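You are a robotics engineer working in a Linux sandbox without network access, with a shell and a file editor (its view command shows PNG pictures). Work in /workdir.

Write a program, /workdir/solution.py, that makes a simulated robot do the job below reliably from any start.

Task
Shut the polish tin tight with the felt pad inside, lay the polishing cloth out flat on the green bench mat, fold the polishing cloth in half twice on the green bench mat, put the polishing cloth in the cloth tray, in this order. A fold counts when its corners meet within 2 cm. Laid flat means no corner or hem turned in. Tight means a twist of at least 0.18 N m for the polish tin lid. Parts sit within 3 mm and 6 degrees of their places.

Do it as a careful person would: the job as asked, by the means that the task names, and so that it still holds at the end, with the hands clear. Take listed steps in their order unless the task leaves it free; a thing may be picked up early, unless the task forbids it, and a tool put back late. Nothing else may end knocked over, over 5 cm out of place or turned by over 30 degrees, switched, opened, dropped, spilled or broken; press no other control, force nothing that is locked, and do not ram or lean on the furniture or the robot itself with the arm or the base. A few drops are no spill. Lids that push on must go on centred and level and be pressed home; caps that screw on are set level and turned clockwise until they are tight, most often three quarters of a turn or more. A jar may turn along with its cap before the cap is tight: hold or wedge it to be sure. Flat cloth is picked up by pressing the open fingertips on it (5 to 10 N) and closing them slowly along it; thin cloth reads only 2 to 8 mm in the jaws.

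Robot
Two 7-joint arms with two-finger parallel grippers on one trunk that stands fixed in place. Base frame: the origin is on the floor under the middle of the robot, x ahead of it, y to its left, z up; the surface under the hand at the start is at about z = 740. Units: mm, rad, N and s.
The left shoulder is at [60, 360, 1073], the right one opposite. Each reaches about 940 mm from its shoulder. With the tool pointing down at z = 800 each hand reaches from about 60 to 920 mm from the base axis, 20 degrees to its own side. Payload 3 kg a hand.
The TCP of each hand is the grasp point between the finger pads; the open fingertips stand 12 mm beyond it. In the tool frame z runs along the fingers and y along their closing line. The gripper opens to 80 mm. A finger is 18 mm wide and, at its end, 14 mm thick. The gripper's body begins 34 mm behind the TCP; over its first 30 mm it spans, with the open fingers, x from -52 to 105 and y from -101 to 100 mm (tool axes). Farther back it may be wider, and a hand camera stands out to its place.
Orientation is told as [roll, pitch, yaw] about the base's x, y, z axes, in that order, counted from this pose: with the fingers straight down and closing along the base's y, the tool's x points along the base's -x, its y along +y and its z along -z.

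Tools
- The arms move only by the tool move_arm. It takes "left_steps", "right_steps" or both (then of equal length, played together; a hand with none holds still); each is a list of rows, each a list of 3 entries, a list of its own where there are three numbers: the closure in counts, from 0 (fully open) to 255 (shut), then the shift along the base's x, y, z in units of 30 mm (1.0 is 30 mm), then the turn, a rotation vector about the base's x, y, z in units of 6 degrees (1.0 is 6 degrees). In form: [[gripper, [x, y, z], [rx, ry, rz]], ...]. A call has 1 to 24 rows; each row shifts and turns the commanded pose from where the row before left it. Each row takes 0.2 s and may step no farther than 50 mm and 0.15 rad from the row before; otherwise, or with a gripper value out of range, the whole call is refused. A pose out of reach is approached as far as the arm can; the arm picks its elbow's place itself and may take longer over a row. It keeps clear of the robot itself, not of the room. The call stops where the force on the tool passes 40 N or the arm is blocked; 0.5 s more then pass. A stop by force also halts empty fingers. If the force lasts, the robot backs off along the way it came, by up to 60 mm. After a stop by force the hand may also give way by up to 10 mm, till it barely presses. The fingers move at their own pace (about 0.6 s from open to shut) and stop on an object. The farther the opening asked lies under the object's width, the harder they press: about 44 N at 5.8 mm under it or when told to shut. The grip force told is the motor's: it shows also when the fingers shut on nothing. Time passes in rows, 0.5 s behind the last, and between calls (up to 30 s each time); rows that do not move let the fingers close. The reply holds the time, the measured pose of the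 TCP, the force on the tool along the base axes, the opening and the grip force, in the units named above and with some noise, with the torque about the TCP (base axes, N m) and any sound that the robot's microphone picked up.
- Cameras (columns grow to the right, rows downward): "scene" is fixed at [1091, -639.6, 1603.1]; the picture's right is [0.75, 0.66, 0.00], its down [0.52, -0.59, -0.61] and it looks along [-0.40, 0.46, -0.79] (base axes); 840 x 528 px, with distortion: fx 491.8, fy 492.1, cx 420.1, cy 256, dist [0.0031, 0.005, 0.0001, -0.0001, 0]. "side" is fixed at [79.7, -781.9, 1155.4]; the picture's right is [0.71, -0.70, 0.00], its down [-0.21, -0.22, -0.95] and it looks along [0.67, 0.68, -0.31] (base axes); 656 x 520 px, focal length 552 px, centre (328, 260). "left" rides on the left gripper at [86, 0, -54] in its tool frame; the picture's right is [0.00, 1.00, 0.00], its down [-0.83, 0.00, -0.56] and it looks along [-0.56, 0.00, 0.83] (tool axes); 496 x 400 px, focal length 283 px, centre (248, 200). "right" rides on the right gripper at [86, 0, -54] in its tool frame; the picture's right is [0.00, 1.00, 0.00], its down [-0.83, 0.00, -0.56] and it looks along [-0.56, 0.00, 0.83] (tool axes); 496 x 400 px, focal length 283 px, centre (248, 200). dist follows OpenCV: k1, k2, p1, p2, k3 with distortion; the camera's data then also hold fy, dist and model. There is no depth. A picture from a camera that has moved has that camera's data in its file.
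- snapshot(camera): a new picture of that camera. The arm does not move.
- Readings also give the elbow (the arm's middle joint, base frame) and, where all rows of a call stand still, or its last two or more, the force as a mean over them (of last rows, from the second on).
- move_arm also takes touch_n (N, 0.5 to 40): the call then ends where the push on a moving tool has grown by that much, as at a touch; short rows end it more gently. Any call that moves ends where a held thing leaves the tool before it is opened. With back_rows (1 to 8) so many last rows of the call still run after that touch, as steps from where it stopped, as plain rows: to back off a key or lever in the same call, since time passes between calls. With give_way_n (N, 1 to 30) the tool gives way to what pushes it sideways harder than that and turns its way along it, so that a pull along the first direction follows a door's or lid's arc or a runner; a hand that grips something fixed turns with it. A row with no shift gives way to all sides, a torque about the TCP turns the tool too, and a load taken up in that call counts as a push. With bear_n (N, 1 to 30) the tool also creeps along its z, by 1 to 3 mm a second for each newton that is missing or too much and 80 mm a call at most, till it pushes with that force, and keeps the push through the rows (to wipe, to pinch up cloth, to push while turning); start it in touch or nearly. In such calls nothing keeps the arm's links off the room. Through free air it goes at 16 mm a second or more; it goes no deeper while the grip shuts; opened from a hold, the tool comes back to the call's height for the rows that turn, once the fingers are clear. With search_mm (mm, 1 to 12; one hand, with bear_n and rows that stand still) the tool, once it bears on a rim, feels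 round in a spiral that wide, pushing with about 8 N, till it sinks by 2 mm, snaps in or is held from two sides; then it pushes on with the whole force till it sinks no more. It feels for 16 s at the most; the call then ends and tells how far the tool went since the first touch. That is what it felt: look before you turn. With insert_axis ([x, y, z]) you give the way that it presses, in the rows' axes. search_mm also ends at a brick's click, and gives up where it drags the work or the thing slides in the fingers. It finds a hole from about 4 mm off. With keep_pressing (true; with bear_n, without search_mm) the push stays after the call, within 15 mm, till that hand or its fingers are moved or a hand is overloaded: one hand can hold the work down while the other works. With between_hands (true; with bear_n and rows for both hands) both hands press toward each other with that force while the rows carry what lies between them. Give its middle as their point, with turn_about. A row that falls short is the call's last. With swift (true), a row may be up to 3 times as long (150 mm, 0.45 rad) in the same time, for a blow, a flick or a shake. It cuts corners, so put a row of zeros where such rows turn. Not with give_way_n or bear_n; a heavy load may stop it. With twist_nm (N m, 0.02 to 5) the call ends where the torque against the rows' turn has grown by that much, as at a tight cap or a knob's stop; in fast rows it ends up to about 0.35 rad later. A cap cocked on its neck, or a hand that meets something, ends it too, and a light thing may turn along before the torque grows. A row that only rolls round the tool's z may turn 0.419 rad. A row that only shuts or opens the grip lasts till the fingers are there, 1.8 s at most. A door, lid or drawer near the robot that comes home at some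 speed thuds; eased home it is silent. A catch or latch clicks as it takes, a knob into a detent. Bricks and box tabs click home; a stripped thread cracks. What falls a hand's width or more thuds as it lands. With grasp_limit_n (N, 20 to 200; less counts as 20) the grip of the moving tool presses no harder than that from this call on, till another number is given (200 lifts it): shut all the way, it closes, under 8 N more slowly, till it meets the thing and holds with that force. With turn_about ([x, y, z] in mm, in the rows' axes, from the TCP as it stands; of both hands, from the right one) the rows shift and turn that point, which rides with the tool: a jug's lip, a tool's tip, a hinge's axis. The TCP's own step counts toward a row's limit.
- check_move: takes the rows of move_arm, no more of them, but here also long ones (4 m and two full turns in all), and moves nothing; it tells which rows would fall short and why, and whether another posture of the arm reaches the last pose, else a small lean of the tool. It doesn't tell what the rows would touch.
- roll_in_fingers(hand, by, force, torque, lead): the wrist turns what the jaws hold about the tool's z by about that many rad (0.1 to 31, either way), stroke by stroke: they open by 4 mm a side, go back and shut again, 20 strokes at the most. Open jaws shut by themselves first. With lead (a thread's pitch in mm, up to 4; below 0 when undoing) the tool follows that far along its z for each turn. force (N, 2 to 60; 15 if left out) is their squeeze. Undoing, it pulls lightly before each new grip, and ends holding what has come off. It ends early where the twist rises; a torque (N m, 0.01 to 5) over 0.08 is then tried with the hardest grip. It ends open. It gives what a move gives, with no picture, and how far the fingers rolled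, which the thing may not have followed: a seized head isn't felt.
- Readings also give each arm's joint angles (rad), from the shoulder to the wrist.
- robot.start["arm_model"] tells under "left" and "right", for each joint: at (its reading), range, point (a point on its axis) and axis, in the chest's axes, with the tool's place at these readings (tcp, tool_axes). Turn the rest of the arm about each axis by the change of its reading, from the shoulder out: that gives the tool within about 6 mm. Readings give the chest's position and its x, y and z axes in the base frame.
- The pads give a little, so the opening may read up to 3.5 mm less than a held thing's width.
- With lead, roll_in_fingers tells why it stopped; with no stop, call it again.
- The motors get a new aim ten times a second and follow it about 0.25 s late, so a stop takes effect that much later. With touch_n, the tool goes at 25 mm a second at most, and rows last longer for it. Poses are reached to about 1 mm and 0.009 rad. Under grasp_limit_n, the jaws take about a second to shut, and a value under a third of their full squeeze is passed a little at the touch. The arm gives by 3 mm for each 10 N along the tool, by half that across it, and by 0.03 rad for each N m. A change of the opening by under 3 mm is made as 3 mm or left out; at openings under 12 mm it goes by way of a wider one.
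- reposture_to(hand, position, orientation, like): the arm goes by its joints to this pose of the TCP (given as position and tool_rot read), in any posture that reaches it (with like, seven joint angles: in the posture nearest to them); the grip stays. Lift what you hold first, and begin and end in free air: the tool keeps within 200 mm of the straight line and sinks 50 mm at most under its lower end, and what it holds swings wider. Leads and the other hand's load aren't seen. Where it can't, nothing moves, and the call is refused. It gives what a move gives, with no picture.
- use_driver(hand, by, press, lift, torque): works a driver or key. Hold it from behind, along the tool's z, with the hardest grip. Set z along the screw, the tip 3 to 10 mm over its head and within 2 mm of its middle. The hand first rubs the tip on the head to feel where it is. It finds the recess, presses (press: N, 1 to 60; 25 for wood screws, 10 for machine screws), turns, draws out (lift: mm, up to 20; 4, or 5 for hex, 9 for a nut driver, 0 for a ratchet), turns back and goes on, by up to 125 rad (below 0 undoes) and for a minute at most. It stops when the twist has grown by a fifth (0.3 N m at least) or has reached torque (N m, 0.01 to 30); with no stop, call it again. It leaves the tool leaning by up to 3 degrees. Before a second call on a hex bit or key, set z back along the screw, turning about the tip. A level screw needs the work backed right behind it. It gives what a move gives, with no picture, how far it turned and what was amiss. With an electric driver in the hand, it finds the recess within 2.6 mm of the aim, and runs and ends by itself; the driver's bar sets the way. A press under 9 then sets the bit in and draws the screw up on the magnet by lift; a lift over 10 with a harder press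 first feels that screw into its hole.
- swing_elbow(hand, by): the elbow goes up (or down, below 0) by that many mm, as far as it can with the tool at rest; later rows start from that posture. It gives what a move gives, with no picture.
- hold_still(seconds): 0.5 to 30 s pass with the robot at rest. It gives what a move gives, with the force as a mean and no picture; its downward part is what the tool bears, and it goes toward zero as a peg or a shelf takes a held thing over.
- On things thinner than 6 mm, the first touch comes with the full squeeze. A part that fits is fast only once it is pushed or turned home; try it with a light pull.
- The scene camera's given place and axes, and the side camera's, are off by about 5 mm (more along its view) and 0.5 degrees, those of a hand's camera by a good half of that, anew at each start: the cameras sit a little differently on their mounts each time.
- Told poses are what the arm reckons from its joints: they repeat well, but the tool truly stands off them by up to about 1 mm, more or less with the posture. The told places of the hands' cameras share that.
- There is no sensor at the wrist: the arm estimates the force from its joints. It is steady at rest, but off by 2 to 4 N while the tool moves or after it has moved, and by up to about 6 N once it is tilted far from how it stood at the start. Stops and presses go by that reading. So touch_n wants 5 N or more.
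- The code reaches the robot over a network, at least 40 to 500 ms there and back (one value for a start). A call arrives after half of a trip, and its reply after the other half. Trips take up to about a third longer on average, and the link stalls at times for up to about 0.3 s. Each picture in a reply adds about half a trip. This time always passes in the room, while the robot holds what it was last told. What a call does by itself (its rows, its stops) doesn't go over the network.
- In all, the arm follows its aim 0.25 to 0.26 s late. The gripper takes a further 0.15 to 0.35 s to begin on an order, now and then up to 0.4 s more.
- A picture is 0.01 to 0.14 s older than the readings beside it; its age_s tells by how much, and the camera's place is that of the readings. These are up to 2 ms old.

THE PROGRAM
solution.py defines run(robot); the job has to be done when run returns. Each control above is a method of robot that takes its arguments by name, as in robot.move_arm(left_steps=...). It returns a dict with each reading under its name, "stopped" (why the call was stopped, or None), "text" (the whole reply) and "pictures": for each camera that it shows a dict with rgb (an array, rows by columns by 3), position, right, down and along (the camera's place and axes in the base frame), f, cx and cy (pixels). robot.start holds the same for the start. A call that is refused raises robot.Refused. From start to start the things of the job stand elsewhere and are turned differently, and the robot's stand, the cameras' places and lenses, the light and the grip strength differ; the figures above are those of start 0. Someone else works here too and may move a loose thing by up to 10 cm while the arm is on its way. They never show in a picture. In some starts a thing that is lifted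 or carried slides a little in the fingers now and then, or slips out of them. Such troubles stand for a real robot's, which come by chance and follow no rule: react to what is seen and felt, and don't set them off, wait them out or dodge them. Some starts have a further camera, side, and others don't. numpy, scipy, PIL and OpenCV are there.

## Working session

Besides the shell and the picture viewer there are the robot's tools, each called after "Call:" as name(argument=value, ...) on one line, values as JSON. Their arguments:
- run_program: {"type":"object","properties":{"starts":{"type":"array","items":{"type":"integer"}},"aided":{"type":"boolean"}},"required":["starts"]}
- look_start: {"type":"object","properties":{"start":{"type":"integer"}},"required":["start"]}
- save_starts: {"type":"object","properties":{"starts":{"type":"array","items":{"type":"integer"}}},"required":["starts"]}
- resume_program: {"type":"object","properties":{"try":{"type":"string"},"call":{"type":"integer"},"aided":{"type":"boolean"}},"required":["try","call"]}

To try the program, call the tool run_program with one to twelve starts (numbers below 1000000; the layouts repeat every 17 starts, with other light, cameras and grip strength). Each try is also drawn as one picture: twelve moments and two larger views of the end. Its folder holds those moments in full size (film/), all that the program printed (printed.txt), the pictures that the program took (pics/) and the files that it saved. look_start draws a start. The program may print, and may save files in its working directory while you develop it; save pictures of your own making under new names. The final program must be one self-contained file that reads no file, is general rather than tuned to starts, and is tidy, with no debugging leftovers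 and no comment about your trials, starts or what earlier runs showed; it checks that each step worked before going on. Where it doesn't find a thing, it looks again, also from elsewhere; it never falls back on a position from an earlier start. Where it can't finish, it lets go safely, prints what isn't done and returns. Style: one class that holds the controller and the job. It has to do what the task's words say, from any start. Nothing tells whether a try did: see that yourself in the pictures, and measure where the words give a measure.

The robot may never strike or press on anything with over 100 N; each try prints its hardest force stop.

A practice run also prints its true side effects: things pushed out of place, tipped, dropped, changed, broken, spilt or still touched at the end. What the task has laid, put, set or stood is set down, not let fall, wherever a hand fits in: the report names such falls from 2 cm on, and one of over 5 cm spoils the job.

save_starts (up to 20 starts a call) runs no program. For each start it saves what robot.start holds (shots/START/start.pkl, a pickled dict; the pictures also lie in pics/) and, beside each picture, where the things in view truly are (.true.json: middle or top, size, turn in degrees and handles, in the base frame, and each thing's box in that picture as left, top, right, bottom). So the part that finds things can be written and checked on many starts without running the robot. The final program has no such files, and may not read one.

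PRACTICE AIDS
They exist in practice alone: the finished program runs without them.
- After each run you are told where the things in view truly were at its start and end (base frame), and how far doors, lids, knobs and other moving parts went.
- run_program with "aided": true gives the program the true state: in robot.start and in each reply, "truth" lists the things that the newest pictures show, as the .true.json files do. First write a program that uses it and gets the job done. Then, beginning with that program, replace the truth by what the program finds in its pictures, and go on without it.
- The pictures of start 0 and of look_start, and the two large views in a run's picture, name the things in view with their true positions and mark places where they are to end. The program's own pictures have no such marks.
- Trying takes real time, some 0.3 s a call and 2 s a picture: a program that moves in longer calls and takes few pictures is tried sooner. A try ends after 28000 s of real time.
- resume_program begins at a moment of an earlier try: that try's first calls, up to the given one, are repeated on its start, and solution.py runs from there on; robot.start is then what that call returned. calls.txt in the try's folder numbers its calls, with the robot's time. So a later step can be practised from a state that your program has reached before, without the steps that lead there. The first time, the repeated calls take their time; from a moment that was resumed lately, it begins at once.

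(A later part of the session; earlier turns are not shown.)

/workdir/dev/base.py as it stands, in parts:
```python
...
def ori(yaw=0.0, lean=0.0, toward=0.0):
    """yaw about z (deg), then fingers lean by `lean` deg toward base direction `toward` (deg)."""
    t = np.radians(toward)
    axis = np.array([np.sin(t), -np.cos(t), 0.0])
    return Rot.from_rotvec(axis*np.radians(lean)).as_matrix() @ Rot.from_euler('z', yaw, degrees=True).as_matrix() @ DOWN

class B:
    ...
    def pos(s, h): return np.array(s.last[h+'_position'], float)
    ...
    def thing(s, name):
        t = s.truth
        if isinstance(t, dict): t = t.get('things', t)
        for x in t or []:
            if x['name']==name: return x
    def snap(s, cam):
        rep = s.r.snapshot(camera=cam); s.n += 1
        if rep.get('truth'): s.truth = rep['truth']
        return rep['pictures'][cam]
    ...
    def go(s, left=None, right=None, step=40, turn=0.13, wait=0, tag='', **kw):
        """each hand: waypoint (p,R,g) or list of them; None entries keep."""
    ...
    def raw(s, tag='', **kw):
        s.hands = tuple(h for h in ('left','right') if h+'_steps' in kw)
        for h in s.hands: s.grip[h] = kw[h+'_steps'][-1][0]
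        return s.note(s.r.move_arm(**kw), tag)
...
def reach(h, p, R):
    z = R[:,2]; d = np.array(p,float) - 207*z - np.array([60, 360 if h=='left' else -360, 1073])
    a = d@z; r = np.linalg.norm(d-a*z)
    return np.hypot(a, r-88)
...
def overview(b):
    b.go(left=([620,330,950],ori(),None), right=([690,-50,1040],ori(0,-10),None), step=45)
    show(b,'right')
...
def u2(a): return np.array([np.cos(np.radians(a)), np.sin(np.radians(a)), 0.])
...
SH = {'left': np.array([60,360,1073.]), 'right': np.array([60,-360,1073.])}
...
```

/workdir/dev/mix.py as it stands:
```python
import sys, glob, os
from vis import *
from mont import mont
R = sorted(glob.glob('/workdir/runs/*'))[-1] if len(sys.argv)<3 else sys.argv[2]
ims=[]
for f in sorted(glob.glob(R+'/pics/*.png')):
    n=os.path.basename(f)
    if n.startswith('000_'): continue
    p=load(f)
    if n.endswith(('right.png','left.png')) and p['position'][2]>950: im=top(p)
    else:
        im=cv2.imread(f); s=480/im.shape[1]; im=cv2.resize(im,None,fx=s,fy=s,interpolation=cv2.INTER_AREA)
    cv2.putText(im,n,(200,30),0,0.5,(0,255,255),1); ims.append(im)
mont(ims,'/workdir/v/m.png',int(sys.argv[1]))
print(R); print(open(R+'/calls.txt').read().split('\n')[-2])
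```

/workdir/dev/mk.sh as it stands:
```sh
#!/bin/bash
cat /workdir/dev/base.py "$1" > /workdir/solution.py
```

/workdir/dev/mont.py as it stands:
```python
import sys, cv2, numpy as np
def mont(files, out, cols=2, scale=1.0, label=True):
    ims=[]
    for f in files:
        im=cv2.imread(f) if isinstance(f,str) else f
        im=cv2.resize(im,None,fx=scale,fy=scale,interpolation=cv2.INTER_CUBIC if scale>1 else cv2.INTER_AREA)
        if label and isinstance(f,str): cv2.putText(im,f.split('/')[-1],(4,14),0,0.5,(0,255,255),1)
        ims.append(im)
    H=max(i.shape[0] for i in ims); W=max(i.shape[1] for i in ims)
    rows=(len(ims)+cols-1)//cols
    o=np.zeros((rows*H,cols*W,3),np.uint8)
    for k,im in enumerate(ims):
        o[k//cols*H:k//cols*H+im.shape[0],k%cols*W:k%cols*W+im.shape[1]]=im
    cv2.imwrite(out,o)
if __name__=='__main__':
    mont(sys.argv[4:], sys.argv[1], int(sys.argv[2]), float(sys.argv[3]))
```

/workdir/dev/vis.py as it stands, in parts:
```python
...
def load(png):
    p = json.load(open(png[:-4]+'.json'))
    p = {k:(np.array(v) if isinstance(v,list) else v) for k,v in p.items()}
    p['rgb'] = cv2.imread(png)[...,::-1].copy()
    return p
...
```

Call:
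resume_program(try="runs/042_start0", call=30, aided=true)

```text
start 0: the program ran to its end; ended at 80 s after 26 calls; force stops 0; side effects: none; picture: runs/043_start0/film.png
truly, at the start (base frame, mm): polish tin middle [675.0, 250.0, 760.0], turned -78.0 degrees; felt pad middle [795.0, 379.0, 746.0], turned -65.0 degrees; polish tin lid middle [816.0, 239.0, 746.0], turned -101.0 degrees; polishing cloth middle [765.0, -29.0, 759.0], its own corners [[660.0, 30.0, 745.0], [696.0, -147.0, 745.0], [853.0, -97.0, 745.0], [822.0, 87.0, 745.0]], 33% lying open; green bench mat top [765.0, -50.0, 744.0], turned -90.0 degrees; cloth tray top [765.0, -415.0, 744.0], turned -90.0 degrees; cloth tray middle [765.0, -415.0, 755.0], turned -90.0 degrees
truly, at the end (base frame, mm): polish tin middle [675.0, 246.0, 760.0], turned 147.0 degrees; felt pad middle [675.0, 246.0, 773.0], turned 158.0 degrees; polish tin lid middle [675.0, 246.0, 776.0], turned -152.0 degrees; polishing cloth middle [765.0, -29.0, 759.0], its own corners [[660.0, 30.0, 745.0], [696.0, -147.0, 745.0], [853.0, -97.0, 745.0], [822.0, 87.0, 745.0]], 33% lying open; green bench mat top [765.0, -50.0, 744.0], turned -90.0 degrees; cloth tray top [765.0, -415.0, 744.0], turned -90.0 degrees; cloth tray middle [765.0, -415.0, 755.0], turned -90.0 degrees
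49.0, 760.0], -84.0, 0, {})), ('felt pad', ([682.0, 248.0, 773.0], -72.0, 0, {})), ('polish tin lid', ([682.0, 249.0, 776.0], -20.0, 0, {}))]
[12]  t=59.9 real=23 stop=None
     l p=[679.8, 248.5, 778.9] r=[0.002, -0.012, -0.956] F=[-0.2, -3.1, 26.1] M=[0.13, -0.11, 0.28] w=56.9 ff=43.9
    [('polish tin', ([681.0, 245.0, 760.0], -107.0, 0, {})), ('felt pad', ([681.0, 245.0, 773.0], -95.0, 0, {})), ('polish tin lid', ([681.0, 245.0, 776.0], -44.0, 0, {}))]
[14]  t=62.8 real=27 stop=None
     l p=[678.9, 247.3, 779.1] r=[0.003, -0.007, -1.375] F=[0.4, -4.6, 25.3] M=[-0.03, 0.13, 0.22] w=56.9 ff=43.5
    [('polish tin', ([679.0, 243.0, 760.0], -130.0, 0, {})), ('felt pad', ([679.0, 243.0, 773.0], -119.0, 0, {})), ('polish tin lid', ([679.0, 243.0, 776.0], -68.0, 0, {}))]
[16]  t=66.2 real=31 stop=None
     l p=[678.8, 247.4, 779.1] r=[0.004, -0.004, -1.792] F=[1.6, -3.8, 24.2] M=[-0.07, 0.18, 0.2] w=56.9 ff=43.1
    [('polish tin', ([678.0, 243.0, 760.0], -154.0, 0, {})), ('felt pad', ([678.0, 243.0, 773.0], -143.0, 0, {})), ('polish tin lid', ([678.0, 243.0, 776.0], -92.0, 0, {}))]
[18]  t=69.9 real=35 stop=None
     l p=[678.0, 247.4, 779.0] r=[0.004, 0.004, -2.206] F=[0.4, -3.9, 25.3] M=[0.1, 0.28, 0.21] w=56.9 ff=43.2
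    [('polish tin', ([676.0, 244.0, 760.0], -177.0, 0, {})), ('felt pad', ([676.0, 244.0, 773.0], -166.0, 0, {})), ('polish tin lid', ([676.0, 244.0, 776.0], -115.0, 0, {}))]
[20]  t=74.6 real=41 stop=None
     l p=[678.4, 248.1, 779.0] r=[0.002, 0.009, -2.628] F=[0.0, -1.0, 25.9] M=[-0.11, 0.08, 0.28] w=56.9 ff=43.8
    [('polish tin', ([675.0, 246.0, 760.0], 159.0, 0, {})), ('felt pad', ([675.0, 245.0, 773.0], 170.0, 0, {})), ('polish tin lid', ([675.0, 246.0, 776.0], -139.0, 0, {}))]
[22]  t=77.5 real=44 stop=None
     l p=[678.7, 248.3, 779.0] r=[0.0, 0.007, -2.835] F=[-0.1, 0.2, 25.9] M=[-0.04, 0.0, 0.22] w=56.9 ff=43.6
    [('polish tin', ([675.0, 246.0, 760.0], 148.0, 0, {})), ('felt pad', ([675.0, 246.0, 773.0], 158.0, 0, {})), ('polish tin lid', ([675.0, 246.0, 776.0], -151.0, 0, {}))]
[24]  t=79.0 real=46 stop=None
     l p=[674.7, 250.1, 769.4] r=[-0.002, 0.0, -2.843] F=[0.3, 0.1, 0.7] M=[-0.04, -0.03, -0.01] w=79.8 ff=0.2
[25]  t=80.2 real=47 stop=None
     l p=[674.9, 249.7, 829.3] r=[0.0, 0.002, -2.843] F=[0.4, -0.6, 0.6] M=[0.04, 0.02, 0.03] w=79.8 ff=0.0
    [('polish tin', ([675.0, 246.0, 760.0], 147.0, 0, {})), ('felt pad', ([675.0, 246.0, 773.0], 158.0, 0, {})), ('polish tin lid', ([675.0, 246.0, 776.0], -152.0, 0, {}))]
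```

```bash
cd /workdir && cat $(ls -d runs/* | tail -1)/printed.txt
```

```text
[1]  t=39.3 real=1 stop=None
     l p=[675.1, 250.1, 782.2] r=[-0.002, 0.007, 3.023] F=[0.1, -0.4, 0.4] M=[0.01, -0.09, 0.02] w=79.6 ff=0.2
[2]  t=42.7 real=2 stop=None
     l p=[675.3, 250.1, 782.5] r=[-0.002, 0.005, 1.14] F=[0.3, -1.0, 0.0] M=[0.05, -0.1, 0.16] w=79.6 ff=0.2
[0.346, 0.681, -0.169, 1.899, 0.208, 0.578, 1.18]
[3]  t=44.6 real=4 stop=None
     l p=[675.4, 249.9, 782.6] r=[-0.005, 0.005, 1.136] F=[-1.0, -0.3, 2.8] M=[-0.01, -0.24, 0.13] w=56.9 ff=43.8
[4]  t=47.4 real=7 stop=None
     l p=[676.5, 250.0, 779.9] r=[-0.001, -0.007, 0.716] F=[-6.8, 0.3, 22.6] M=[0.41, -0.06, 0.12] w=56.9 ff=44.1
    [('polish tin', ([678.0, 252.0, 760.0], -82.0, 0, {})), ('felt pad', ([679.0, 251.0, 773.0], -70.0, 0, {})), ('polish tin lid', ([678.0, 252.0, 776.0], 52.0, 0, {}))]
[6]  t=50.3 real=11 stop=None
     l p=[677.1, 251.0, 779.6] r=[0.0, -0.009, 0.3] F=[-7.2, 3.8, 24.3] M=[0.14, -0.05, 0.12] w=56.9 ff=44.0
    [('polish tin', ([680.0, 251.0, 760.0], -82.0, 0, {})), ('felt pad', ([680.0, 251.0, 773.0], -70.0, 0, {})), ('polish tin lid', ([680.0, 251.0, 776.0], 28.0, 0, {}))]
[8]  t=53.2 real=15 stop=None
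     l p=[678.5, 250.8, 779.3] r=[0.002, -0.01, -0.115] F=[-4.5, 3.5, 24.0] M=[0.06, -0.29, 0.02] w=56.9 ff=43.5
    [('polish tin', ([681.0, 250.0, 760.0], -83.0, 0, {})), ('felt pad', ([681.0, 250.0, 773.0], -71.0, 0, {})), ('polish tin lid', ([681.0, 250.0, 776.0], 4.0, 0, {}))]
[10]  t=56.2 real=18 stop=None
     l p=[679.1, 251.1, 779.1] r=[0.002, -0.01, -0.534] F=[-0.9, 3.0, 23.3] M=[0.05, -0.15, 0.16] w=56.9 ff=43.3
    [('polish tin', ([682.0, 249.0, 760.0], -84.0, 0, {})), ('felt pad', ([682.0, 248.0, 773.0], -72.0, 0, {})), ('polish tin lid', ([682.0, 249.0, 776.0], -20.0, 0, {}))]
[12]  t=59.9 real=23 stop=None
     l p=[679.8, 248.5, 778.9] r=[0.002, -0.012, -0.956] F=[-0.2, -3.1, 26.1] M=[0.13, -0.11, 0.28] w=56.9 ff=43.9
    [('polish tin', ([681.0, 245.0, 760.0], -107.0, 0, {})), ('felt pad', ([681.0, 245.0, 773.0], -95.0, 0, {})), ('polish tin lid', ([681.0, 245.0, 776.0], -44.0, 0, {}))]
[14]  t=62.8 real=27 stop=None
     l p=[678.9, 247.3, 779.1] r=[0.003, -0.007, -1.375] F=[0.4, -4.6, 25.3] M=[-0.03, 0.13, 0.22] w=56.9 ff=43.5
    [('polish tin', ([679.0, 243.0, 760.0], -130.0, 0, {})), ('felt pad', ([679.0, 243.0, 773.0], -119.0, 0, {})), ('polish tin lid', ([679.0, 243.0, 776.0], -68.0, 0, {}))]
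[16]  t=66.2 real=31 stop=None
     l p=[678.8, 247.4, 779.1] r=[0.004, -0.004, -1.792] F=[1.6, -3.8, 24.2] M=[-0.07, 0.18, 0.2] w=56.9 ff=43.1
    [('polish tin', ([678.0, 243.0, 760.0], -154.0, 0, {})), ('felt pad', ([678.0, 243.0, 773.0], -143.0, 0, {})), ('polish tin lid', ([678.0, 243.0, 776.0], -92.0, 0, {}))]
[18]  t=69.9 real=35 stop=None
     l p=[678.0, 247.4, 779.0] r=[0.004, 0.004, -2.206] F=[0.4, -3.9, 25.3] M=[0.1, 0.28, 0.21] w=56.9 ff=43.2
    [('polish tin', ([676.0, 244.0, 760.0], -177.0, 0, {})), ('felt pad', ([676.0, 244.0, 773.0], -166.0, 0, {})), ('polish tin lid', ([676.0, 244.0, 776.0], -115.0, 0, {}))]
[20]  t=74.6 real=41 stop=None
     l p=[678.4, 248.1, 779.0] r=[0.002, 0.009, -2.628] F=[0.0, -1.0, 25.9] M=[-0.11, 0.08, 0.28] w=56.9 ff=43.8
    [('polish tin', ([675.0, 246.0, 760.0], 159.0, 0, {})), ('felt pad', ([675.0, 245.0, 773.0], 170.0, 0, {})), ('polish tin lid', ([675.0, 246.0, 776.0], -139.0, 0, {}))]
[22]  t=77.5 real=44 stop=None
     l p=[678.7, 248.3, 779.0] r=[0.0, 0.007, -2.835] F=[-0.1, 0.2, 25.9] M=[-0.04, 0.0, 0.22] w=56.9 ff=43.6
    [('polish tin', ([675.0, 246.0, 760.0], 148.0, 0, {})), ('felt pad', ([675.0, 246.0, 773.0], 158.0, 0, {})), ('polish tin lid', ([675.0, 246.0, 776.0], -151.0, 0, {}))]
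[24]  t=79.0 real=46 stop=None
     l p=[674.7, 250.1, 769.4] r=[-0.002, 0.0, -2.843] F=[0.3, 0.1, 0.7] M=[-0.04, -0.03, -0.01] w=79.8 ff=0.2
[25]  t=80.2 real=47 stop=None
     l p=[674.9, 249.7, 829.3] r=[0.0, 0.002, -2.843] F=[0.4, -0.6, 0.6] M=[0.04, 0.02, 0.03] w=79.8 ff=0.0
    [('polish tin', ([675.0, 246.0, 760.0], 147.0, 0, {})), ('felt pad', ([675.0, 246.0, 773.0], 158.0, 0, {})), ('polish tin lid', ([675.0, 246.0, 776.0], -152.0, 0, {}))]
```

```bash
cd /workdir/dev && tail -2 ../runs/043_start0/calls.txt; cat > e37.py <<'EOF'
def run(robot):
    b = B(robot)
    T=('polish tin','polish tin lid')
    def st():
        b.snap('left')
        print('   ',[(n,b.thing(n) and (b.thing(n)['centre'],b.thing(n)['yaw'],b.thing(n)['tilt'])) for n in T])
    b.go(left=([675,246,830],ori(-80),0)); R=ori(20)
    b.go(left=([675,246,830],R,0),wait=2)
    b.go(left=([675,246,783],R,0),step=15)
    b.raw(left_steps=[[255,Z,Z]])
    b.go(left=[([675,246,795],R,255),([620,125,795],R,255),([620,125,787],R,255)],step=15); st()
    b.raw(left_steps=[[255,Z,Z]]*4)
    for k in range(3):
        b.raw(left_steps=[[255,Z,Z]]*3+[[255,Z,[0,0,-0.25]]]*10+[[255,Z,Z]]*3,bear_n=25,twist_nm=0.5,grasp_limit_n=200); st()
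        if b.last['stopped']: break
    b.raw(left_steps=[[255,Z,Z]]*4)
EOF
./mk.sh e37.py
```

```text
55 80.2 s move_arm
56 80.3 s snapshot
```

Call:
resume_program(try="runs/043_start0", call=56, aided=true)

```text
start 0: the program ran to its end; ended at 113 s after 14 calls; force stops 0; side effects: polish lid is still touched; picture: runs/044_start0/film.png
truly, at the start (base frame, mm): polish tin middle [675.0, 250.0, 760.0], turned -78.0 degrees; felt pad middle [795.0, 379.0, 746.0], turned -65.0 degrees; polish tin lid middle [816.0, 239.0, 746.0], turned -101.0 degrees; polishing cloth middle [765.0, -29.0, 759.0], its own corners [[660.0, 30.0, 745.0], [696.0, -147.0, 745.0], [853.0, -97.0, 745.0], [822.0, 87.0, 745.0]], 33% lying open; green bench mat top [765.0, -50.0, 744.0], turned -90.0 degrees; cloth tray top [765.0, -415.0, 744.0], turned -90.0 degrees; cloth tray middle [765.0, -415.0, 755.0], turned -90.0 degrees
truly, at the end (base frame, mm): polish tin middle [625.0, 122.0, 764.0], turned 107.0 degrees; polish tin lid middle [625.0, 122.0, 780.0], turned 166.0 degrees; polishing cloth middle [765.0, -29.0, 759.0], its own corners [[660.0, 30.0, 745.0], [696.0, -147.0, 745.0], [853.0, -97.0, 745.0], [822.0, 87.0, 745.0]], 33% lying open; green bench mat top [765.0, -50.0, 744.0], turned -90.0 degrees; cloth tray top [765.0, -415.0, 744.0], turned -90.0 degrees; cloth tray middle [765.0, -415.0, 755.0], turned -90.0 degrees
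[1]  t=83.3 real=1 stop=None
     l p=[675.8, 245.8, 831.2] r=[0.0, 0.0, -1.396] F=[-0.4, -0.4, 1.5] M=[0.0, -0.18, 0.06] w=79.8 ff=0.2
[2]  t=87.1 real=3 stop=None
     l p=[674.0, 246.2, 829.3] r=[-0.002, -0.002, 0.349] F=[0.8, -1.0, 0.4] M=[0.13, 0.01, 0.0] w=79.8 ff=0.1
[3]  t=88.7 real=4 stop=None
     l p=[674.6, 246.2, 782.5] r=[0.0, 0.002, 0.347] F=[-0.1, -0.4, 1.6] M=[-0.09, -0.04, 0.07] w=79.8 ff=0.0
[4]  t=90.4 real=5 stop=None
     l p=[674.5, 246.6, 782.4] r=[-0.002, 0.002, 0.349] F=[-0.3, -0.5, 2.0] M=[-0.09, -0.08, 0.06] w=57.0 ff=43.1
[5]  t=93.2 real=8 stop=None
     l p=[620.3, 124.7, 786.8] r=[-0.002, 0.002, 0.349] F=[0.4, -0.3, 0.2] M=[-0.01, 0.03, 0.05] w=57.0 ff=43.6
    [('polish tin', ([620.0, 124.0, 764.0], 147.0, 0)), ('polish tin lid', ([620.0, 124.0, 780.0], -152.0, 0))]
[7]  t=94.7 real=10 stop=None
     l p=[620.4, 124.8, 787.0] r=[-0.002, 0.002, 0.349] F=[0.4, -0.2, 0.1] M=[-0.02, 0.02, 0.04] w=57.0 ff=43.8
[8]  t=100.9 real=16 stop=None
     l p=[623.4, 124.6, 783.2] r=[-0.001, -0.01, 0.089] F=[-1.5, 1.1, 23.3] M=[0.12, 0.03, 0.22] w=56.9 ff=43.4
    [('polish tin', ([624.0, 124.0, 764.0], 135.0, 0)), ('polish tin lid', ([624.0, 124.0, 780.0], -165.0, 0))]
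[10]  t=106.4 real=24 stop=None
     l p=[623.9, 124.1, 783.2] r=[-0.002, -0.014, -0.166] F=[-1.7, -1.1, 24.0] M=[0.31, -0.14, 0.27] w=56.9 ff=44.0
    [('polish tin', ([624.0, 123.0, 764.0], 121.0, 0)), ('polish tin lid', ([624.0, 123.0, 780.0], -179.0, 0))]
[12]  t=111.5 real=30 stop=None
     l p=[624.9, 123.1, 783.3] r=[0.002, -0.014, -0.429] F=[1.3, -0.7, 22.8] M=[-0.22, 0.06, 0.17] w=56.9 ff=43.9
    [('polish tin', ([625.0, 122.0, 764.0], 107.0, 0)), ('polish tin lid', ([625.0, 122.0, 780.0], 166.0, 0))]
[14]  t=113.0 real=32 stop=None
     l p=[624.8, 123.1, 783.3] r=[0.002, -0.014, -0.431] F=[1.1, -0.7, 22.8] M=[-0.21, 0.03, 0.1] w=56.9 ff=43.3
```

```bash
cd /workdir/dev && cat > e38.py <<'EOF'
def run(robot):
    b = B(robot); b.quiet=True
    T=('polish tin','polish tin lid')
    def st():
        b.snap('left')
        print('   ',[(b.thing(n)['centre'],b.thing(n)['yaw']) for n in T])
    b.go(left=([675,246,830],ori(-80),0)); R=ori(60)
    b.go(left=([675,246,830],R,0),wait=2)
    for thr in (0.05,0.1,0.15):
        b.raw(left_steps=[[0,Z,Z]]*3+[[0,Z,[0,0,-0.25]]]*8,twist_nm=thr); print('air',thr,b.last['stopped'],b.last['left_moment'])
    b.go(left=([675,246,783],R,0),step=15)
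    b.raw(left_steps=[[255,Z,Z]])
    for thr in (0.15,0.2,0.25,0.3,0.35):
        b.raw(left_steps=[[255,Z,Z]]*8,bear_n=30,keep_pressing=True); m0=b.last['left_moment'][2]
        b.raw(left_steps=[[255,Z,Z]]*3+[[255,Z,[0,0,-0.25]]]*8,bear_n=30,twist_nm=thr); print(thr,m0,b.last['stopped'],b.last['left_moment'],b.last['left_force'],b.last['left_tool_rot']); st()
EOF
./mk.sh e38.py
```

```text
(no output)
```

Call:
resume_program(try="runs/043_start0", call=56, aided=true)

```text
start 0: the program ran to its end; ended at 125 s after 22 calls; force stops 1, the hardest at 40 N; side effects: polish lid is still touched; picture: runs/045_start0/film.png
truly, at the start (base frame, mm): polish tin middle [675.0, 250.0, 760.0], turned -78.0 degrees; felt pad middle [795.0, 379.0, 746.0], turned -65.0 degrees; polish tin lid middle [816.0, 239.0, 746.0], turned -101.0 degrees; polishing cloth middle [765.0, -29.0, 759.0], its own corners [[660.0, 30.0, 745.0], [696.0, -147.0, 745.0], [853.0, -97.0, 745.0], [822.0, 87.0, 745.0]], 33% lying open; green bench mat top [765.0, -50.0, 744.0], turned -90.0 degrees; cloth tray top [765.0, -415.0, 744.0], turned -90.0 degrees; cloth tray middle [765.0, -415.0, 755.0], turned -90.0 degrees
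truly, at the end (base frame, mm): polish tin middle [690.0, 242.0, 760.0], turned 121.0 degrees; polish tin lid middle [690.0, 242.0, 776.0], turned -178.0 degrees; polishing cloth middle [765.0, -29.0, 759.0], its own corners [[660.0, 30.0, 745.0], [696.0, -147.0, 745.0], [853.0, -97.0, 745.0], [822.0, 87.0, 745.0]], 33% lying open; green bench mat top [765.0, -50.0, 744.0], turned -90.0 degrees; cloth tray top [765.0, -415.0, 744.0], turned -90.0 degrees; cloth tray middle [765.0, -415.0, 755.0], turned -90.0 degrees
air 0.05 None [0.07, -0.03, 0.06]
air 0.1 None [0.02, -0.07, 0.03]
air 0.15 None [-0.02, 0.02, 0.02]
[9]  t=105.0 real=15 stop=stopped in row 5 (left hand): the torque grew by the amount asked; the
     l p=[677.7, 246.4, 779.4] r=[-0.004, -0.003, 1.044] F=[-1.1, -0.9, 5.7] M=[0.15, 0.07, 0.11] w=57.0 ff=43.8
0.15 0.08 stopped in row 5 (left hand): the torque grew by the amount asked; the commanded pose is now the measured one [0.15, 0.07, 0.11] [-1.1, -0.9, 5.7] [-0.004, -0.003, 1.044]
    [([677.0, 246.0, 760.0], 147.0), ([677.0, 246.0, 776.0], -151.0)]
[12]  t=109.1 real=20 stop=stopped in row 6 (left hand): the torque grew by the amount asked; the
     l p=[680.1, 246.0, 779.2] r=[-0.004, -0.007, 1.009] F=[-1.4, -0.8, 5.3] M=[0.09, 0.0, 0.15] w=57.0 ff=43.8
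0.2 0.13 stopped in row 6 (left hand): the torque grew by the amount asked; the commanded pose is now the measured one [0.09, 0.0, 0.15] [-1.4, -0.8, 5.3] [-0.004, -0.007, 1.009]
    [([680.0, 245.0, 760.0], 145.0), ([680.0, 245.0, 776.0], -153.0)]
[15]  t=113.3 real=26 stop=stopped in row 6 (left hand): the torque grew by the amount asked; the
     l p=[683.2, 245.4, 779.0] r=[-0.004, -0.012, 0.966] F=[-0.6, -0.3, 5.9] M=[-0.03, 0.09, 0.17] w=57.0 ff=43.5
0.25 0.1 stopped in row 6 (left hand): the torque grew by the amount asked; the commanded pose is now the measured one [-0.03, 0.09, 0.17] [-0.6, -0.3, 5.9] [-0.004, -0.012, 0.966]
    [([683.0, 245.0, 760.0], 143.0), ([683.0, 245.0, 776.0], -156.0)]
0.3 0.1 None [0.35, 0.2, 0.23] [-6.3, -2.0, 32.7] [-0.007, -0.019, 0.768]
    [([686.0, 243.0, 760.0], 132.0), ([686.0, 243.0, 776.0], -167.0)]
[20]  t=120.7 real=37 stop=stopped in row 2 (left hand): the force on the tool passed its limit a
     l p=[687.3, 244.1, 779.2] r=[-0.005, -0.017, 0.763] F=[-1.0, -0.8, 6.9] M=[0.06, 0.03, 0.04] w=57.0 ff=44.8
     stops so far: 1, the hardest at 40 N
0.35 0.04 None [0.32, 0.11, 0.16] [-4.9, 0.1, 30.7] [-0.005, -0.024, 0.562]
    [([690.0, 242.0, 760.0], 121.0), ([690.0, 242.0, 776.0], -178.0)]
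```

```bash
cd /workdir && grep -v "^     \|^\[" $(ls -d runs/* | tail -1)/printed.txt
```

```text
air 0.05 None [0.07, -0.03, 0.06]
air 0.1 None [0.02, -0.07, 0.03]
air 0.15 None [-0.02, 0.02, 0.02]
0.15 0.08 stopped in row 5 (left hand): the torque grew by the amount asked; the commanded pose is now the measured one [0.15, 0.07, 0.11] [-1.1, -0.9, 5.7] [-0.004, -0.003, 1.044]
    [([677.0, 246.0, 760.0], 147.0), ([677.0, 246.0, 776.0], -151.0)]
0.2 0.13 stopped in row 6 (left hand): the torque grew by the amount asked; the commanded pose is now the measured one [0.09, 0.0, 0.15] [-1.4, -0.8, 5.3] [-0.004, -0.007, 1.009]
    [([680.0, 245.0, 760.0], 145.0), ([680.0, 245.0, 776.0], -153.0)]
0.25 0.1 stopped in row 6 (left hand): the torque grew by the amount asked; the commanded pose is now the measured one [-0.03, 0.09, 0.17] [-0.6, -0.3, 5.9] [-0.004, -0.012, 0.966]
    [([683.0, 245.0, 760.0], 143.0), ([683.0, 245.0, 776.0], -156.0)]
0.3 0.1 None [0.35, 0.2, 0.23] [-6.3, -2.0, 32.7] [-0.007, -0.019, 0.768]
    [([686.0, 243.0, 760.0], 132.0), ([686.0, 243.0, 776.0], -167.0)]
0.35 0.04 None [0.32, 0.11, 0.16] [-4.9, 0.1, 30.7] [-0.005, -0.024, 0.562]
    [([690.0, 242.0, 760.0], 121.0), ([690.0, 242.0, 776.0], -178.0)]
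```

```bash
cd /workdir/dev && python3 - <<'EOF'
from vis import *
from mont import mont
import glob,pickle
for s in range(17):
    t=json.load(open(f'../shots/{s}/pics/000_scene.true.json'))['things']
    d={x['name']:x for x in t}
    c=d.get('polishing cloth')
    print(s, c and c['own_corners'], [ (x['top'],x['yaw']) for x in t if 'top' in x], [d[n]['centre'][:2] for n in ('polish tin','polish tin lid','felt pad') if n in d])
print(sorted(glob.glob('../runs/00[2-4]_start0/pics/*right.png')))
EOF
```

```text
0 [[660.0, 30.0, 745.0], [696.0, -147.0, 745.0], [853.0, -97.0, 745.0], [822.0, 87.0, 745.0]] [([765.0, -50.0, 744.0], -90.0), ([765.0, -415.0, 744.0], -90.0)] [[675.0, 250.0], [816.0, 239.0], [795.0, 379.0]]
1 [[660.0, 30.0, 745.0], [696.0, -147.0, 745.0], [853.0, -96.0, 745.0], [822.0, 88.0, 745.0]] [([765.0, -50.0, 744.0], -90.0), ([765.0, -415.0, 744.0], -90.0)] [[687.0, 235.0], [805.0, 237.0], [807.0, 321.0]]
2 [[660.0, 30.0, 745.0], [696.0, -147.0, 745.0], [853.0, -96.0, 745.0], [822.0, 88.0, 745.0]] [([765.0, -50.0, 744.0], -90.0), ([765.0, -415.0, 744.0], -90.0)] [[633.0, 241.0], [827.0, 230.0], [719.0, 248.0]]
3 [[660.0, 30.0, 745.0], [696.0, -147.0, 745.0], [853.0, -96.0, 745.0], [822.0, 88.0, 745.0]] [([765.0, -50.0, 744.0], -90.0), ([765.0, -415.0, 744.0], -90.0)] [[674.0, 214.0], [827.0, 219.0], [747.0, 285.0]]
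4 [[660.0, 30.0, 745.0], [696.0, -147.0, 745.0], [853.0, -96.0, 745.0], [822.0, 88.0, 745.0]] [([765.0, -50.0, 744.0], -90.0), ([765.0, -415.0, 744.0], -90.0)] [[658.0, 248.0], [756.0, 230.0], [732.0, 352.0]]
5 [[660.0, 30.0, 745.0], [696.0, -147.0, 745.0], [853.0, -96.0, 745.0], [822.0, 88.0, 745.0]] [([765.0, -50.0, 744.0], -90.0), ([765.0, -415.0, 744.0], -90.0)] [[634.0, 258.0], [848.0, 232.0], [857.0, 350.0]]
6 [[660.0, 30.0, 745.0], [696.0, -147.0, 745.0], [853.0, -96.0, 745.0], [822.0, 88.0, 745.0]] [([765.0, -50.0, 744.0], -90.0), ([765.0, -415.0, 744.0], -90.0)] [[665.0, 236.0], [804.0, 225.0], [769.0, 316.0]]
7 [[660.0, 30.0, 745.0], [696.0, -147.0, 745.0], [853.0, -96.0, 745.0], [822.0, 88.0, 745.0]] [([765.0, -50.0, 744.0], -90.0), ([765.0, -415.0, 744.0], -90.0)] [[677.0, 254.0], [825.0, 229.0], [742.0, 377.0]]
8 [[660.0, 30.0, 745.0], [696.0, -147.0, 745.0], [853.0, -96.0, 745.0], [822.0, 88.0, 745.0]] [([765.0, -50.0, 744.0], -90.0), ([765.0, -415.0, 744.0], -90.0)] [[643.0, 227.0], [762.0, 238.0], [763.0, 354.0]]
9 [[660.0, 30.0, 745.0], [696.0, -147.0, 745.0], [853.0, -96.0, 745.0], [822.0, 88.0, 745.0]] [([765.0, -50.0, 744.0], -90.0), ([765.0, -415.0, 744.0], -90.0)] [[662.0, 237.0], [840.0, 257.0], [740.0, 241.0]]
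10 [[660.0, 30.0, 745.0], [696.0, -147.0, 745.0], [853.0, -96.0, 745.0], [822.0, 88.0, 745.0]] [([765.0, -50.0, 744.0], -90.0), ([765.0, -415.0, 744.0], -90.0)] [[641.0, 261.0], [797.0, 219.0], [688.0, 371.0]]
11 [[660.0, 30.0, 745.0], [696.0, -147.0, 745.0], [853.0, -97.0, 745.0], [822.0, 87.0, 745.0]] [([765.0, -50.0, 744.0], -90.0), ([765.0, -415.0, 744.0], -90.0)] [[745.0, 230.0], [849.0, 232.0], [833.0, 360.0]]
12 [[660.0, 30.0, 745.0], [696.0, -147.0, 745.0], [853.0, -97.0, 745.0], [822.0, 87.0, 745.0]] [([765.0, -50.0, 744.0], -90.0), ([765.0, -415.0, 744.0], -90.0)] [[654.0, 242.0], [850.0, 252.0], [736.0, 303.0]]
13 [[660.0, 30.0, 745.0], [696.0, -147.0, 745.0], [853.0, -96.0, 745.0], [822.0, 88.0, 745.0]] [([765.0, -50.0, 744.0], -90.0), ([765.0, -415.0, 744.0], -90.0)] [[729.0, 239.0], [824.0, 233.0], [846.0, 340.0]]
14 [[660.0, 30.0, 745.0], [696.0, -147.0, 745.0], [853.0, -96.0, 745.0], [822.0, 88.0, 745.0]] [([765.0, -50.0, 744.0], -90.0), ([765.0, -415.0, 744.0], -90.0)] [[645.0, 238.0], [832.0, 255.0], [679.0, 353.0]]
15 [[660.0, 30.0, 745.0], [696.0, -147.0, 745.0], [853.0, -96.0, 745.0], [822.0, 88.0, 745.0]] [([765.0, -50.0, 744.0], -90.0), ([765.0, -415.0, 744.0], -90.0)] [[726.0, 248.0], [855.0, 244.0], [793.0, 366.0]]
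16 [[660.0, 30.0, 745.0], [696.0, -147.0, 745.0], [853.0, -96.0, 745.0], [822.0, 88.0, 745.0]] [([765.0, -50.0, 744.0], -90.0), ([765.0, -415.0, 744.0], -90.0)] [[696.0, 284.0], [804.0, 241.0], [760.0, 358.0]]
['../runs/002_start0/pics/000_right.png', '../runs/002_start0/pics/003_right.png', '../runs/002_start0/pics/005_right.png', '../runs/002_start0/pics/008_right.png', '../runs/002_start0/pics/010_right.png', '../runs/003_start0/pics/000_right.png', '../runs/003_start0/pics/006_right.png', '../runs/003_start0/pics/008_right.png', '../runs/004_start0/pics/000_right.png', '../runs/004_start0/pics/007_right.png']
```

```bash
cd /workdir/dev && python3 - <<'EOF'
from vis import *
from mont import mont
import glob
fs=sorted(glob.glob('../runs/002_start0/pics/*right.png'))
for f in fs: print(f, load(f)['position'], load(f)['along'])
ims=[cv2.resize(cv2.imread(f),None,fx=1.6,fy=1.6,interpolation=cv2.INTER_CUBIC) for f in fs[1:]]
mont(ims,'../v/m.png',2)
EOF
```

```text
../runs/002_start0/pics/000_right.png [ 536.4 -231.1 1103. ] [ 0.5638 -0.0013 -0.826 ]
../runs/002_start0/pics/003_right.png [614.4 -59.9 954.1] [ 0.5627 -0.0017 -0.8267]
../runs/002_start0/pics/005_right.png [667.6 -45.7 963.8] [ 2.626e-01 -4.000e-04 -9.649e-01]
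../runs/002_start0/pics/008_right.png [563.7  19.  885.2] [ 5.603e-01  3.000e-04 -8.283e-01]
../runs/002_start0/pics/010_right.png [ 594.6 -140.5  885.2] [ 0.5604  0.0019 -0.8283]
```

View /workdir/v/m.png

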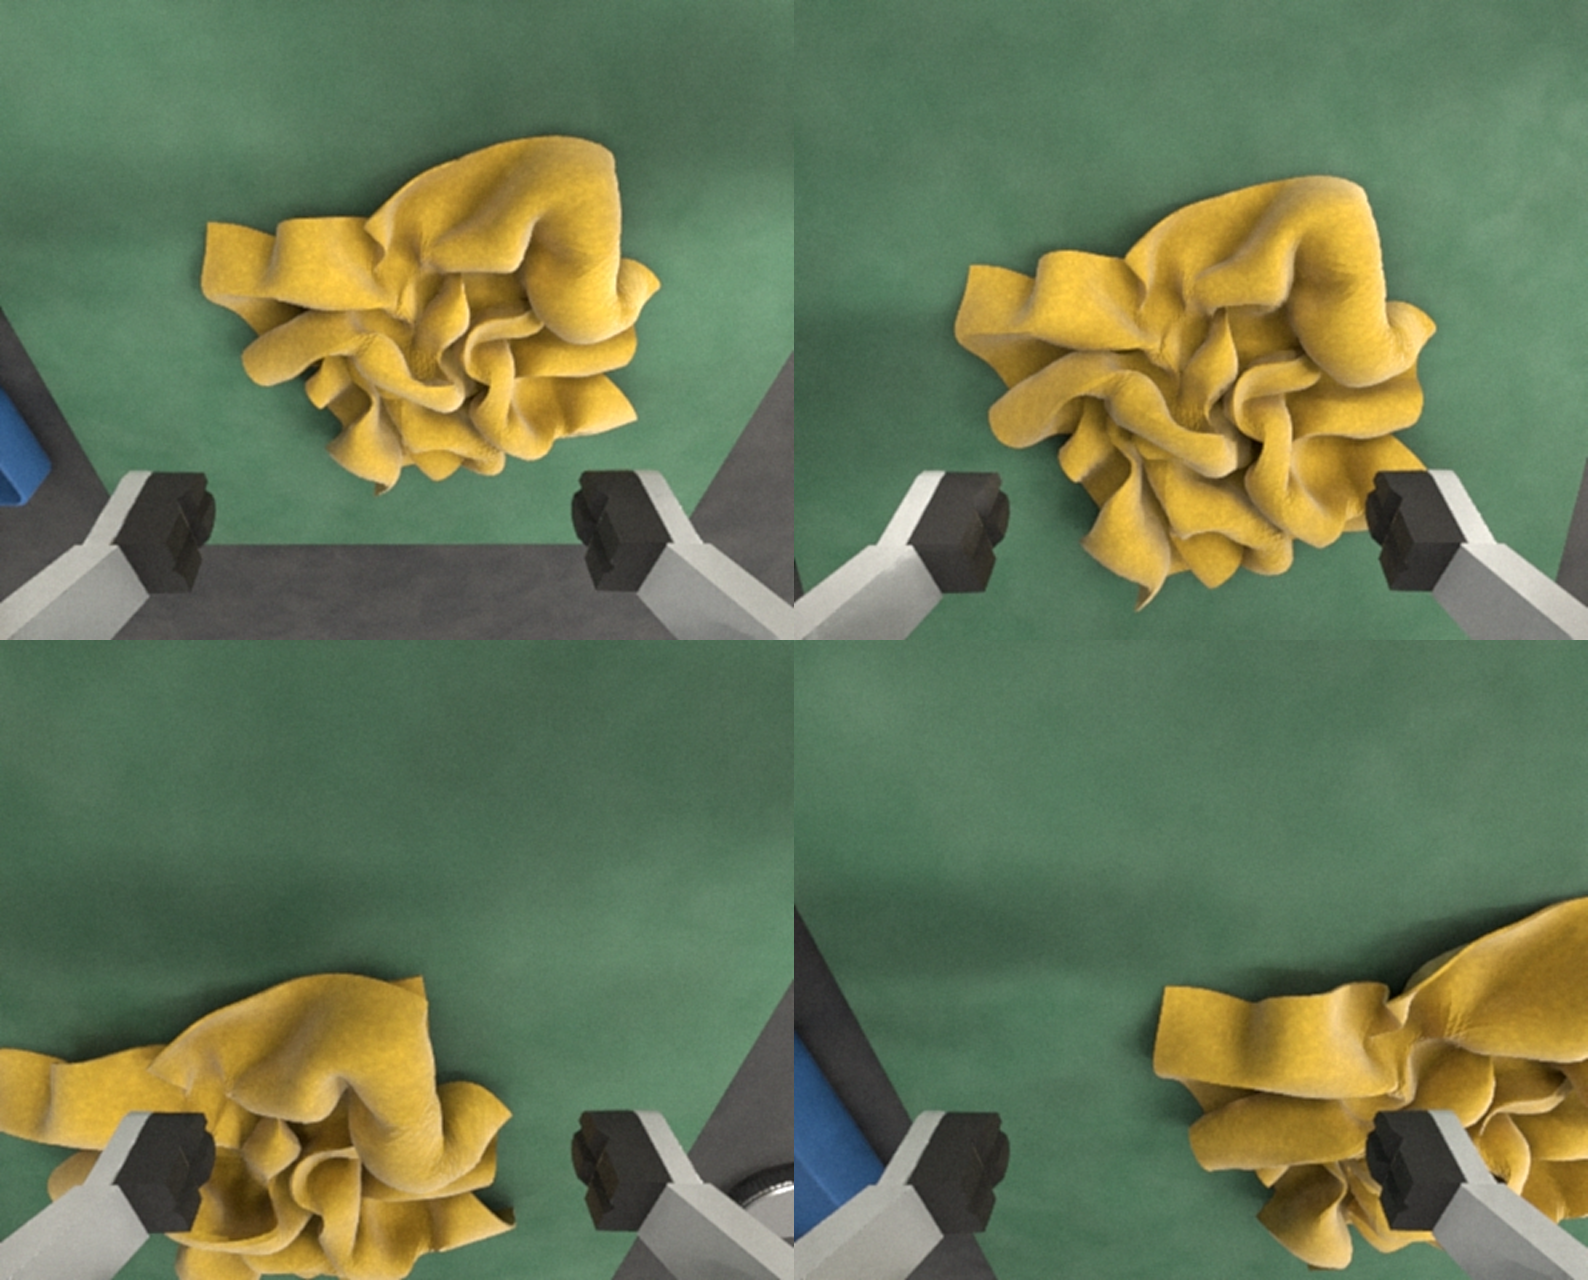

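```bash
cd /workdir/dev && cat >> base.py <<'EOF'
def drags(b, M, force=4, zhi=830, z0=766, step=8):
    """M: hand -> (contact xy from, to); both at once"""
    P = {}
    for h,(p0,p1) in M.items():
        p0,p1 = np.array(p0,float),np.array(p1,float)
        far = max((p0,p1), key=lambda q: np.linalg.norm(q-SH[h][:2]))
        t = np.degrees(np.arctan2(*(far-SH[h][:2])[::-1]))
        for a in range(0,27):
            R = ori(t,a,t)
            if reach(h,[*far,790],R) <= 704: break
        al = np.radians(a); off = -u2(t)[:2]*(12*np.sin(al)-(9*np.cos(al) if a>3 else 0))
        P[h] = (p0+off, p1+off, R, 9*np.sin(al)+12*np.cos(al)-12)
    b.go(**{h: [([*p0,zhi],R,255), ([*p0,z0+dz],R,255)] for h,(p0,p1,R,dz) in P.items()}, step=45)
    n = int(np.ceil(max(np.linalg.norm(p[1]-p[0]) for p in P.values())/step))
    n = min(n,18)
    b.raw(**{h+'_steps': [[255,Z,Z]]*6+[[255,[*((p1-p0)/n/30),0],Z]]*n for h,(p0,p1,R,dz) in P.items()}, bear_n=force, insert_axis=[0,0,-1], tag='drag')
    b.go(**{h: (b.pos(h)+[0,0,45],None,None) for h in P})
EOF
cat > e39.py <<'EOF'
def run(robot):
    b = B(robot); b.quiet=True
    overview(b)
    b.go(left=([700,250,900],ori(),None),right=([690,-200,900],ori(),None))
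    drags(b,{'right':([707,-136],[592,-178]),'left':([814,72],[893,133])},zhi=840)
    overview(b)
EOF
./mk.sh e39.py
```

```text
(no output)
```

Call:
run_program(starts=[0], aided=true)

```text
start 0: the program ran to its end; ended at 18 s after 8 calls; force stops 0; side effects: none; picture: runs/046_start0/film.png
truly, at the start (base frame, mm): polish tin middle [675.0, 250.0, 760.0], turned -78.0 degrees; felt pad middle [795.0, 379.0, 746.0], turned -65.0 degrees; polish tin lid middle [816.0, 239.0, 746.0], turned -101.0 degrees; polishing cloth middle [765.0, -29.0, 759.0], its own corners [[660.0, 30.0, 745.0], [696.0, -147.0, 745.0], [853.0, -97.0, 745.0], [822.0, 87.0, 745.0]], 33% lying open; green bench mat top [765.0, -50.0, 744.0], turned -90.0 degrees; cloth tray top [765.0, -415.0, 744.0], turned -90.0 degrees; cloth tray middle [765.0, -415.0, 755.0], turned -90.0 degrees
truly, at the end (base frame, mm): polish tin middle [675.0, 250.0, 760.0], turned -78.0 degrees; felt pad middle [795.0, 379.0, 746.0], turned -65.0 degrees; polish tin lid middle [816.0, 239.0, 746.0], turned -101.0 degrees; polishing cloth middle [775.0, -19.0, 758.0], its own corners [[660.0, 30.0, 745.0], [698.0, -148.0, 745.0], [853.0, -97.0, 745.0], [899.0, 138.0, 745.0]], 42% lying open; green bench mat top [765.0, -50.0, 744.0], turned -90.0 degrees; cloth tray top [765.0, -415.0, 744.0], turned -90.0 degrees
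   CLOTH {'centre': [765.0, -29.0, 759.0], 'top_z': 794.0, 'own_corners': [[660.0, 30.0, 745.0], [696.0, -147.0, 745.0], [853.0, -97.0, 745.0], [822.0, 87.0, 745.0]], 'lies_open': 0.33}
   CLOTH {'centre': [775.0, -19.0, 758.0], 'top_z': 796.0, 'own_corners': [[660.0, 30.0, 745.0], [698.0, -148.0, 745.0], [853.0, -97.0, 745.0], [899.0, 138.0, 745.0]], 'lies_open': 0.42}
```

```bash
cd /workdir/dev && python3 mix.py 2
```

```text
/workdir/runs/046_start0
8 17.5 s snapshot
```

View /workdir/v/m.png

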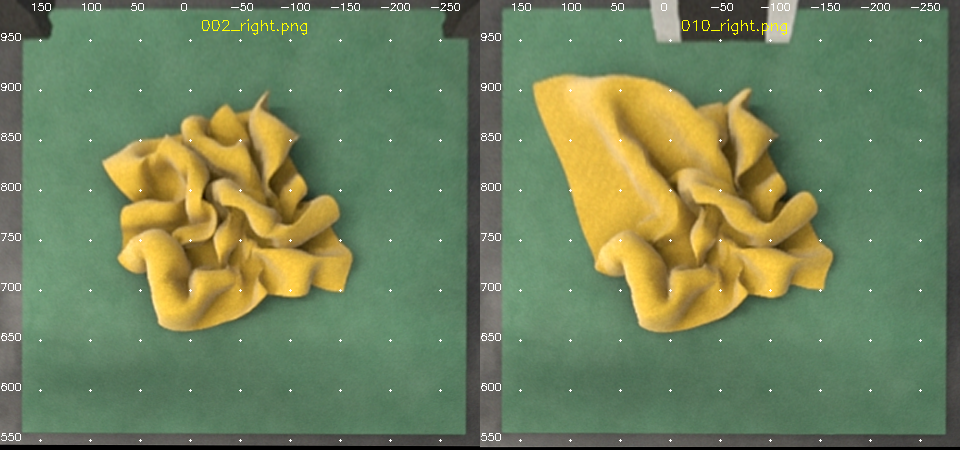

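```bash
cd /workdir/dev && cat > e39.py <<'EOF'
def run(robot):
    b = B(robot)
    b.go(left=([700,250,900],ori(),None),right=([690,-200,900],ori(),None))
    drags(b,{'right':([707,-136],[592,-178]),'left':([814,72],[893,133])},zhi=840,force=7)
    b.quiet=True
    overview(b)
EOF
./mk.sh e39.py
```

```text
(no output)
```

Call:
run_program(starts=[0], aided=true)

```text
start 0: the program ran to its end; ended at 13 s after 6 calls; force stops 0; side effects: none; picture: runs/047_start0/film.png
truly, at the start (base frame, mm): polish tin middle [675.0, 250.0, 760.0], turned -78.0 degrees; felt pad middle [795.0, 379.0, 746.0], turned -65.0 degrees; polish tin lid middle [816.0, 239.0, 746.0], turned -101.0 degrees; polishing cloth middle [765.0, -29.0, 759.0], its own corners [[660.0, 30.0, 745.0], [696.0, -147.0, 745.0], [853.0, -97.0, 745.0], [822.0, 87.0, 745.0]], 33% lying open; green bench mat top [765.0, -50.0, 744.0], turned -90.0 degrees; cloth tray top [765.0, -415.0, 744.0], turned -90.0 degrees; cloth tray middle [765.0, -415.0, 755.0], turned -90.0 degrees
truly, at the end (base frame, mm): polish tin middle [675.0, 250.0, 760.0], turned -78.0 degrees; felt pad middle [795.0, 379.0, 746.0], turned -65.0 degrees; polish tin lid middle [816.0, 239.0, 746.0], turned -101.0 degrees; polishing cloth middle [762.0, -29.0, 757.0], its own corners [[660.0, 30.0, 745.0], [591.0, -188.0, 745.0], [853.0, -98.0, 745.0], [908.0, 140.0, 745.0]], 59% lying open; green bench mat top [765.0, -50.0, 744.0], turned -90.0 degrees; cloth tray top [765.0, -415.0, 744.0], turned -90.0 degrees
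[1]  t=1.6 real=1 stop=None
     l p=[699.9, 249.4, 900.8] r=[0.0, 0.0, 0.004] F=[-0.1, 0.3, 2.4] M=[-0.05, -0.04, 0.04] w=80.0 ff=0.0
     r p=[690.0, -199.8, 900.2] r=[0.0, -0.002, -0.002] F=[0.2, 0.5, 1.9] M=[0.03, 0.16, 0.02] w=80.0 ff=0.1
[2]  t=3.8 real=2 stop=None
     l p=[817.0, 71.7, 768.0] r=[0.002, -0.454, -0.272] F=[-0.4, 0.4, -0.7] M=[-0.14, -0.08, 0.18] w=0.0 ff=33.2
     r p=[707.1, -135.8, 765.2] r=[0.0, 0.005, 0.333] F=[0.0, 0.9, 0.3] M=[0.0, 0.06, 0.06] w=0.0 ff=30.1
[3] drag t=8.8 real=11 stop=None
     l p=[895.2, 130.2, 760.6] r=[-0.002, -0.455, -0.272] F=[-5.0, -4.0, 7.9] M=[-0.03, -0.03, 0.07] w=0.0 ff=34.3
     r p=[594.8, -177.1, 758.2] r=[0.0, -0.005, 0.333] F=[4.1, 5.3, 7.0] M=[-0.11, 0.05, 0.11] w=0.0 ff=29.4
[4]  t=9.9 real=13 stop=None
     l p=[895.3, 132.7, 800.4] r=[0.004, -0.454, -0.272] F=[-1.5, 0.1, 0.2] M=[-0.03, -0.23, 0.06] w=0.0 ff=33.4
     r p=[591.7, -177.8, 799.2] r=[0.0, 0.006, 0.332] F=[-0.2, 2.5, 1.0] M=[-0.16, 0.04, 0.04] w=0.0 ff=29.8
   CLOTH {'centre': [762.0, -29.0, 757.0], 'top_z': 793.0, 'own_corners': [[660.0, 30.0, 745.0], [591.0, -188.0, 745.0], [853.0, -98.0, 745.0], [908.0, 140.0, 745.0]], 'lies_open': 0.59}
```

```bash
cd /workdir/dev && python3 mix.py 2
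```

```text
/workdir/runs/047_start0
6 12.6 s snapshot
```

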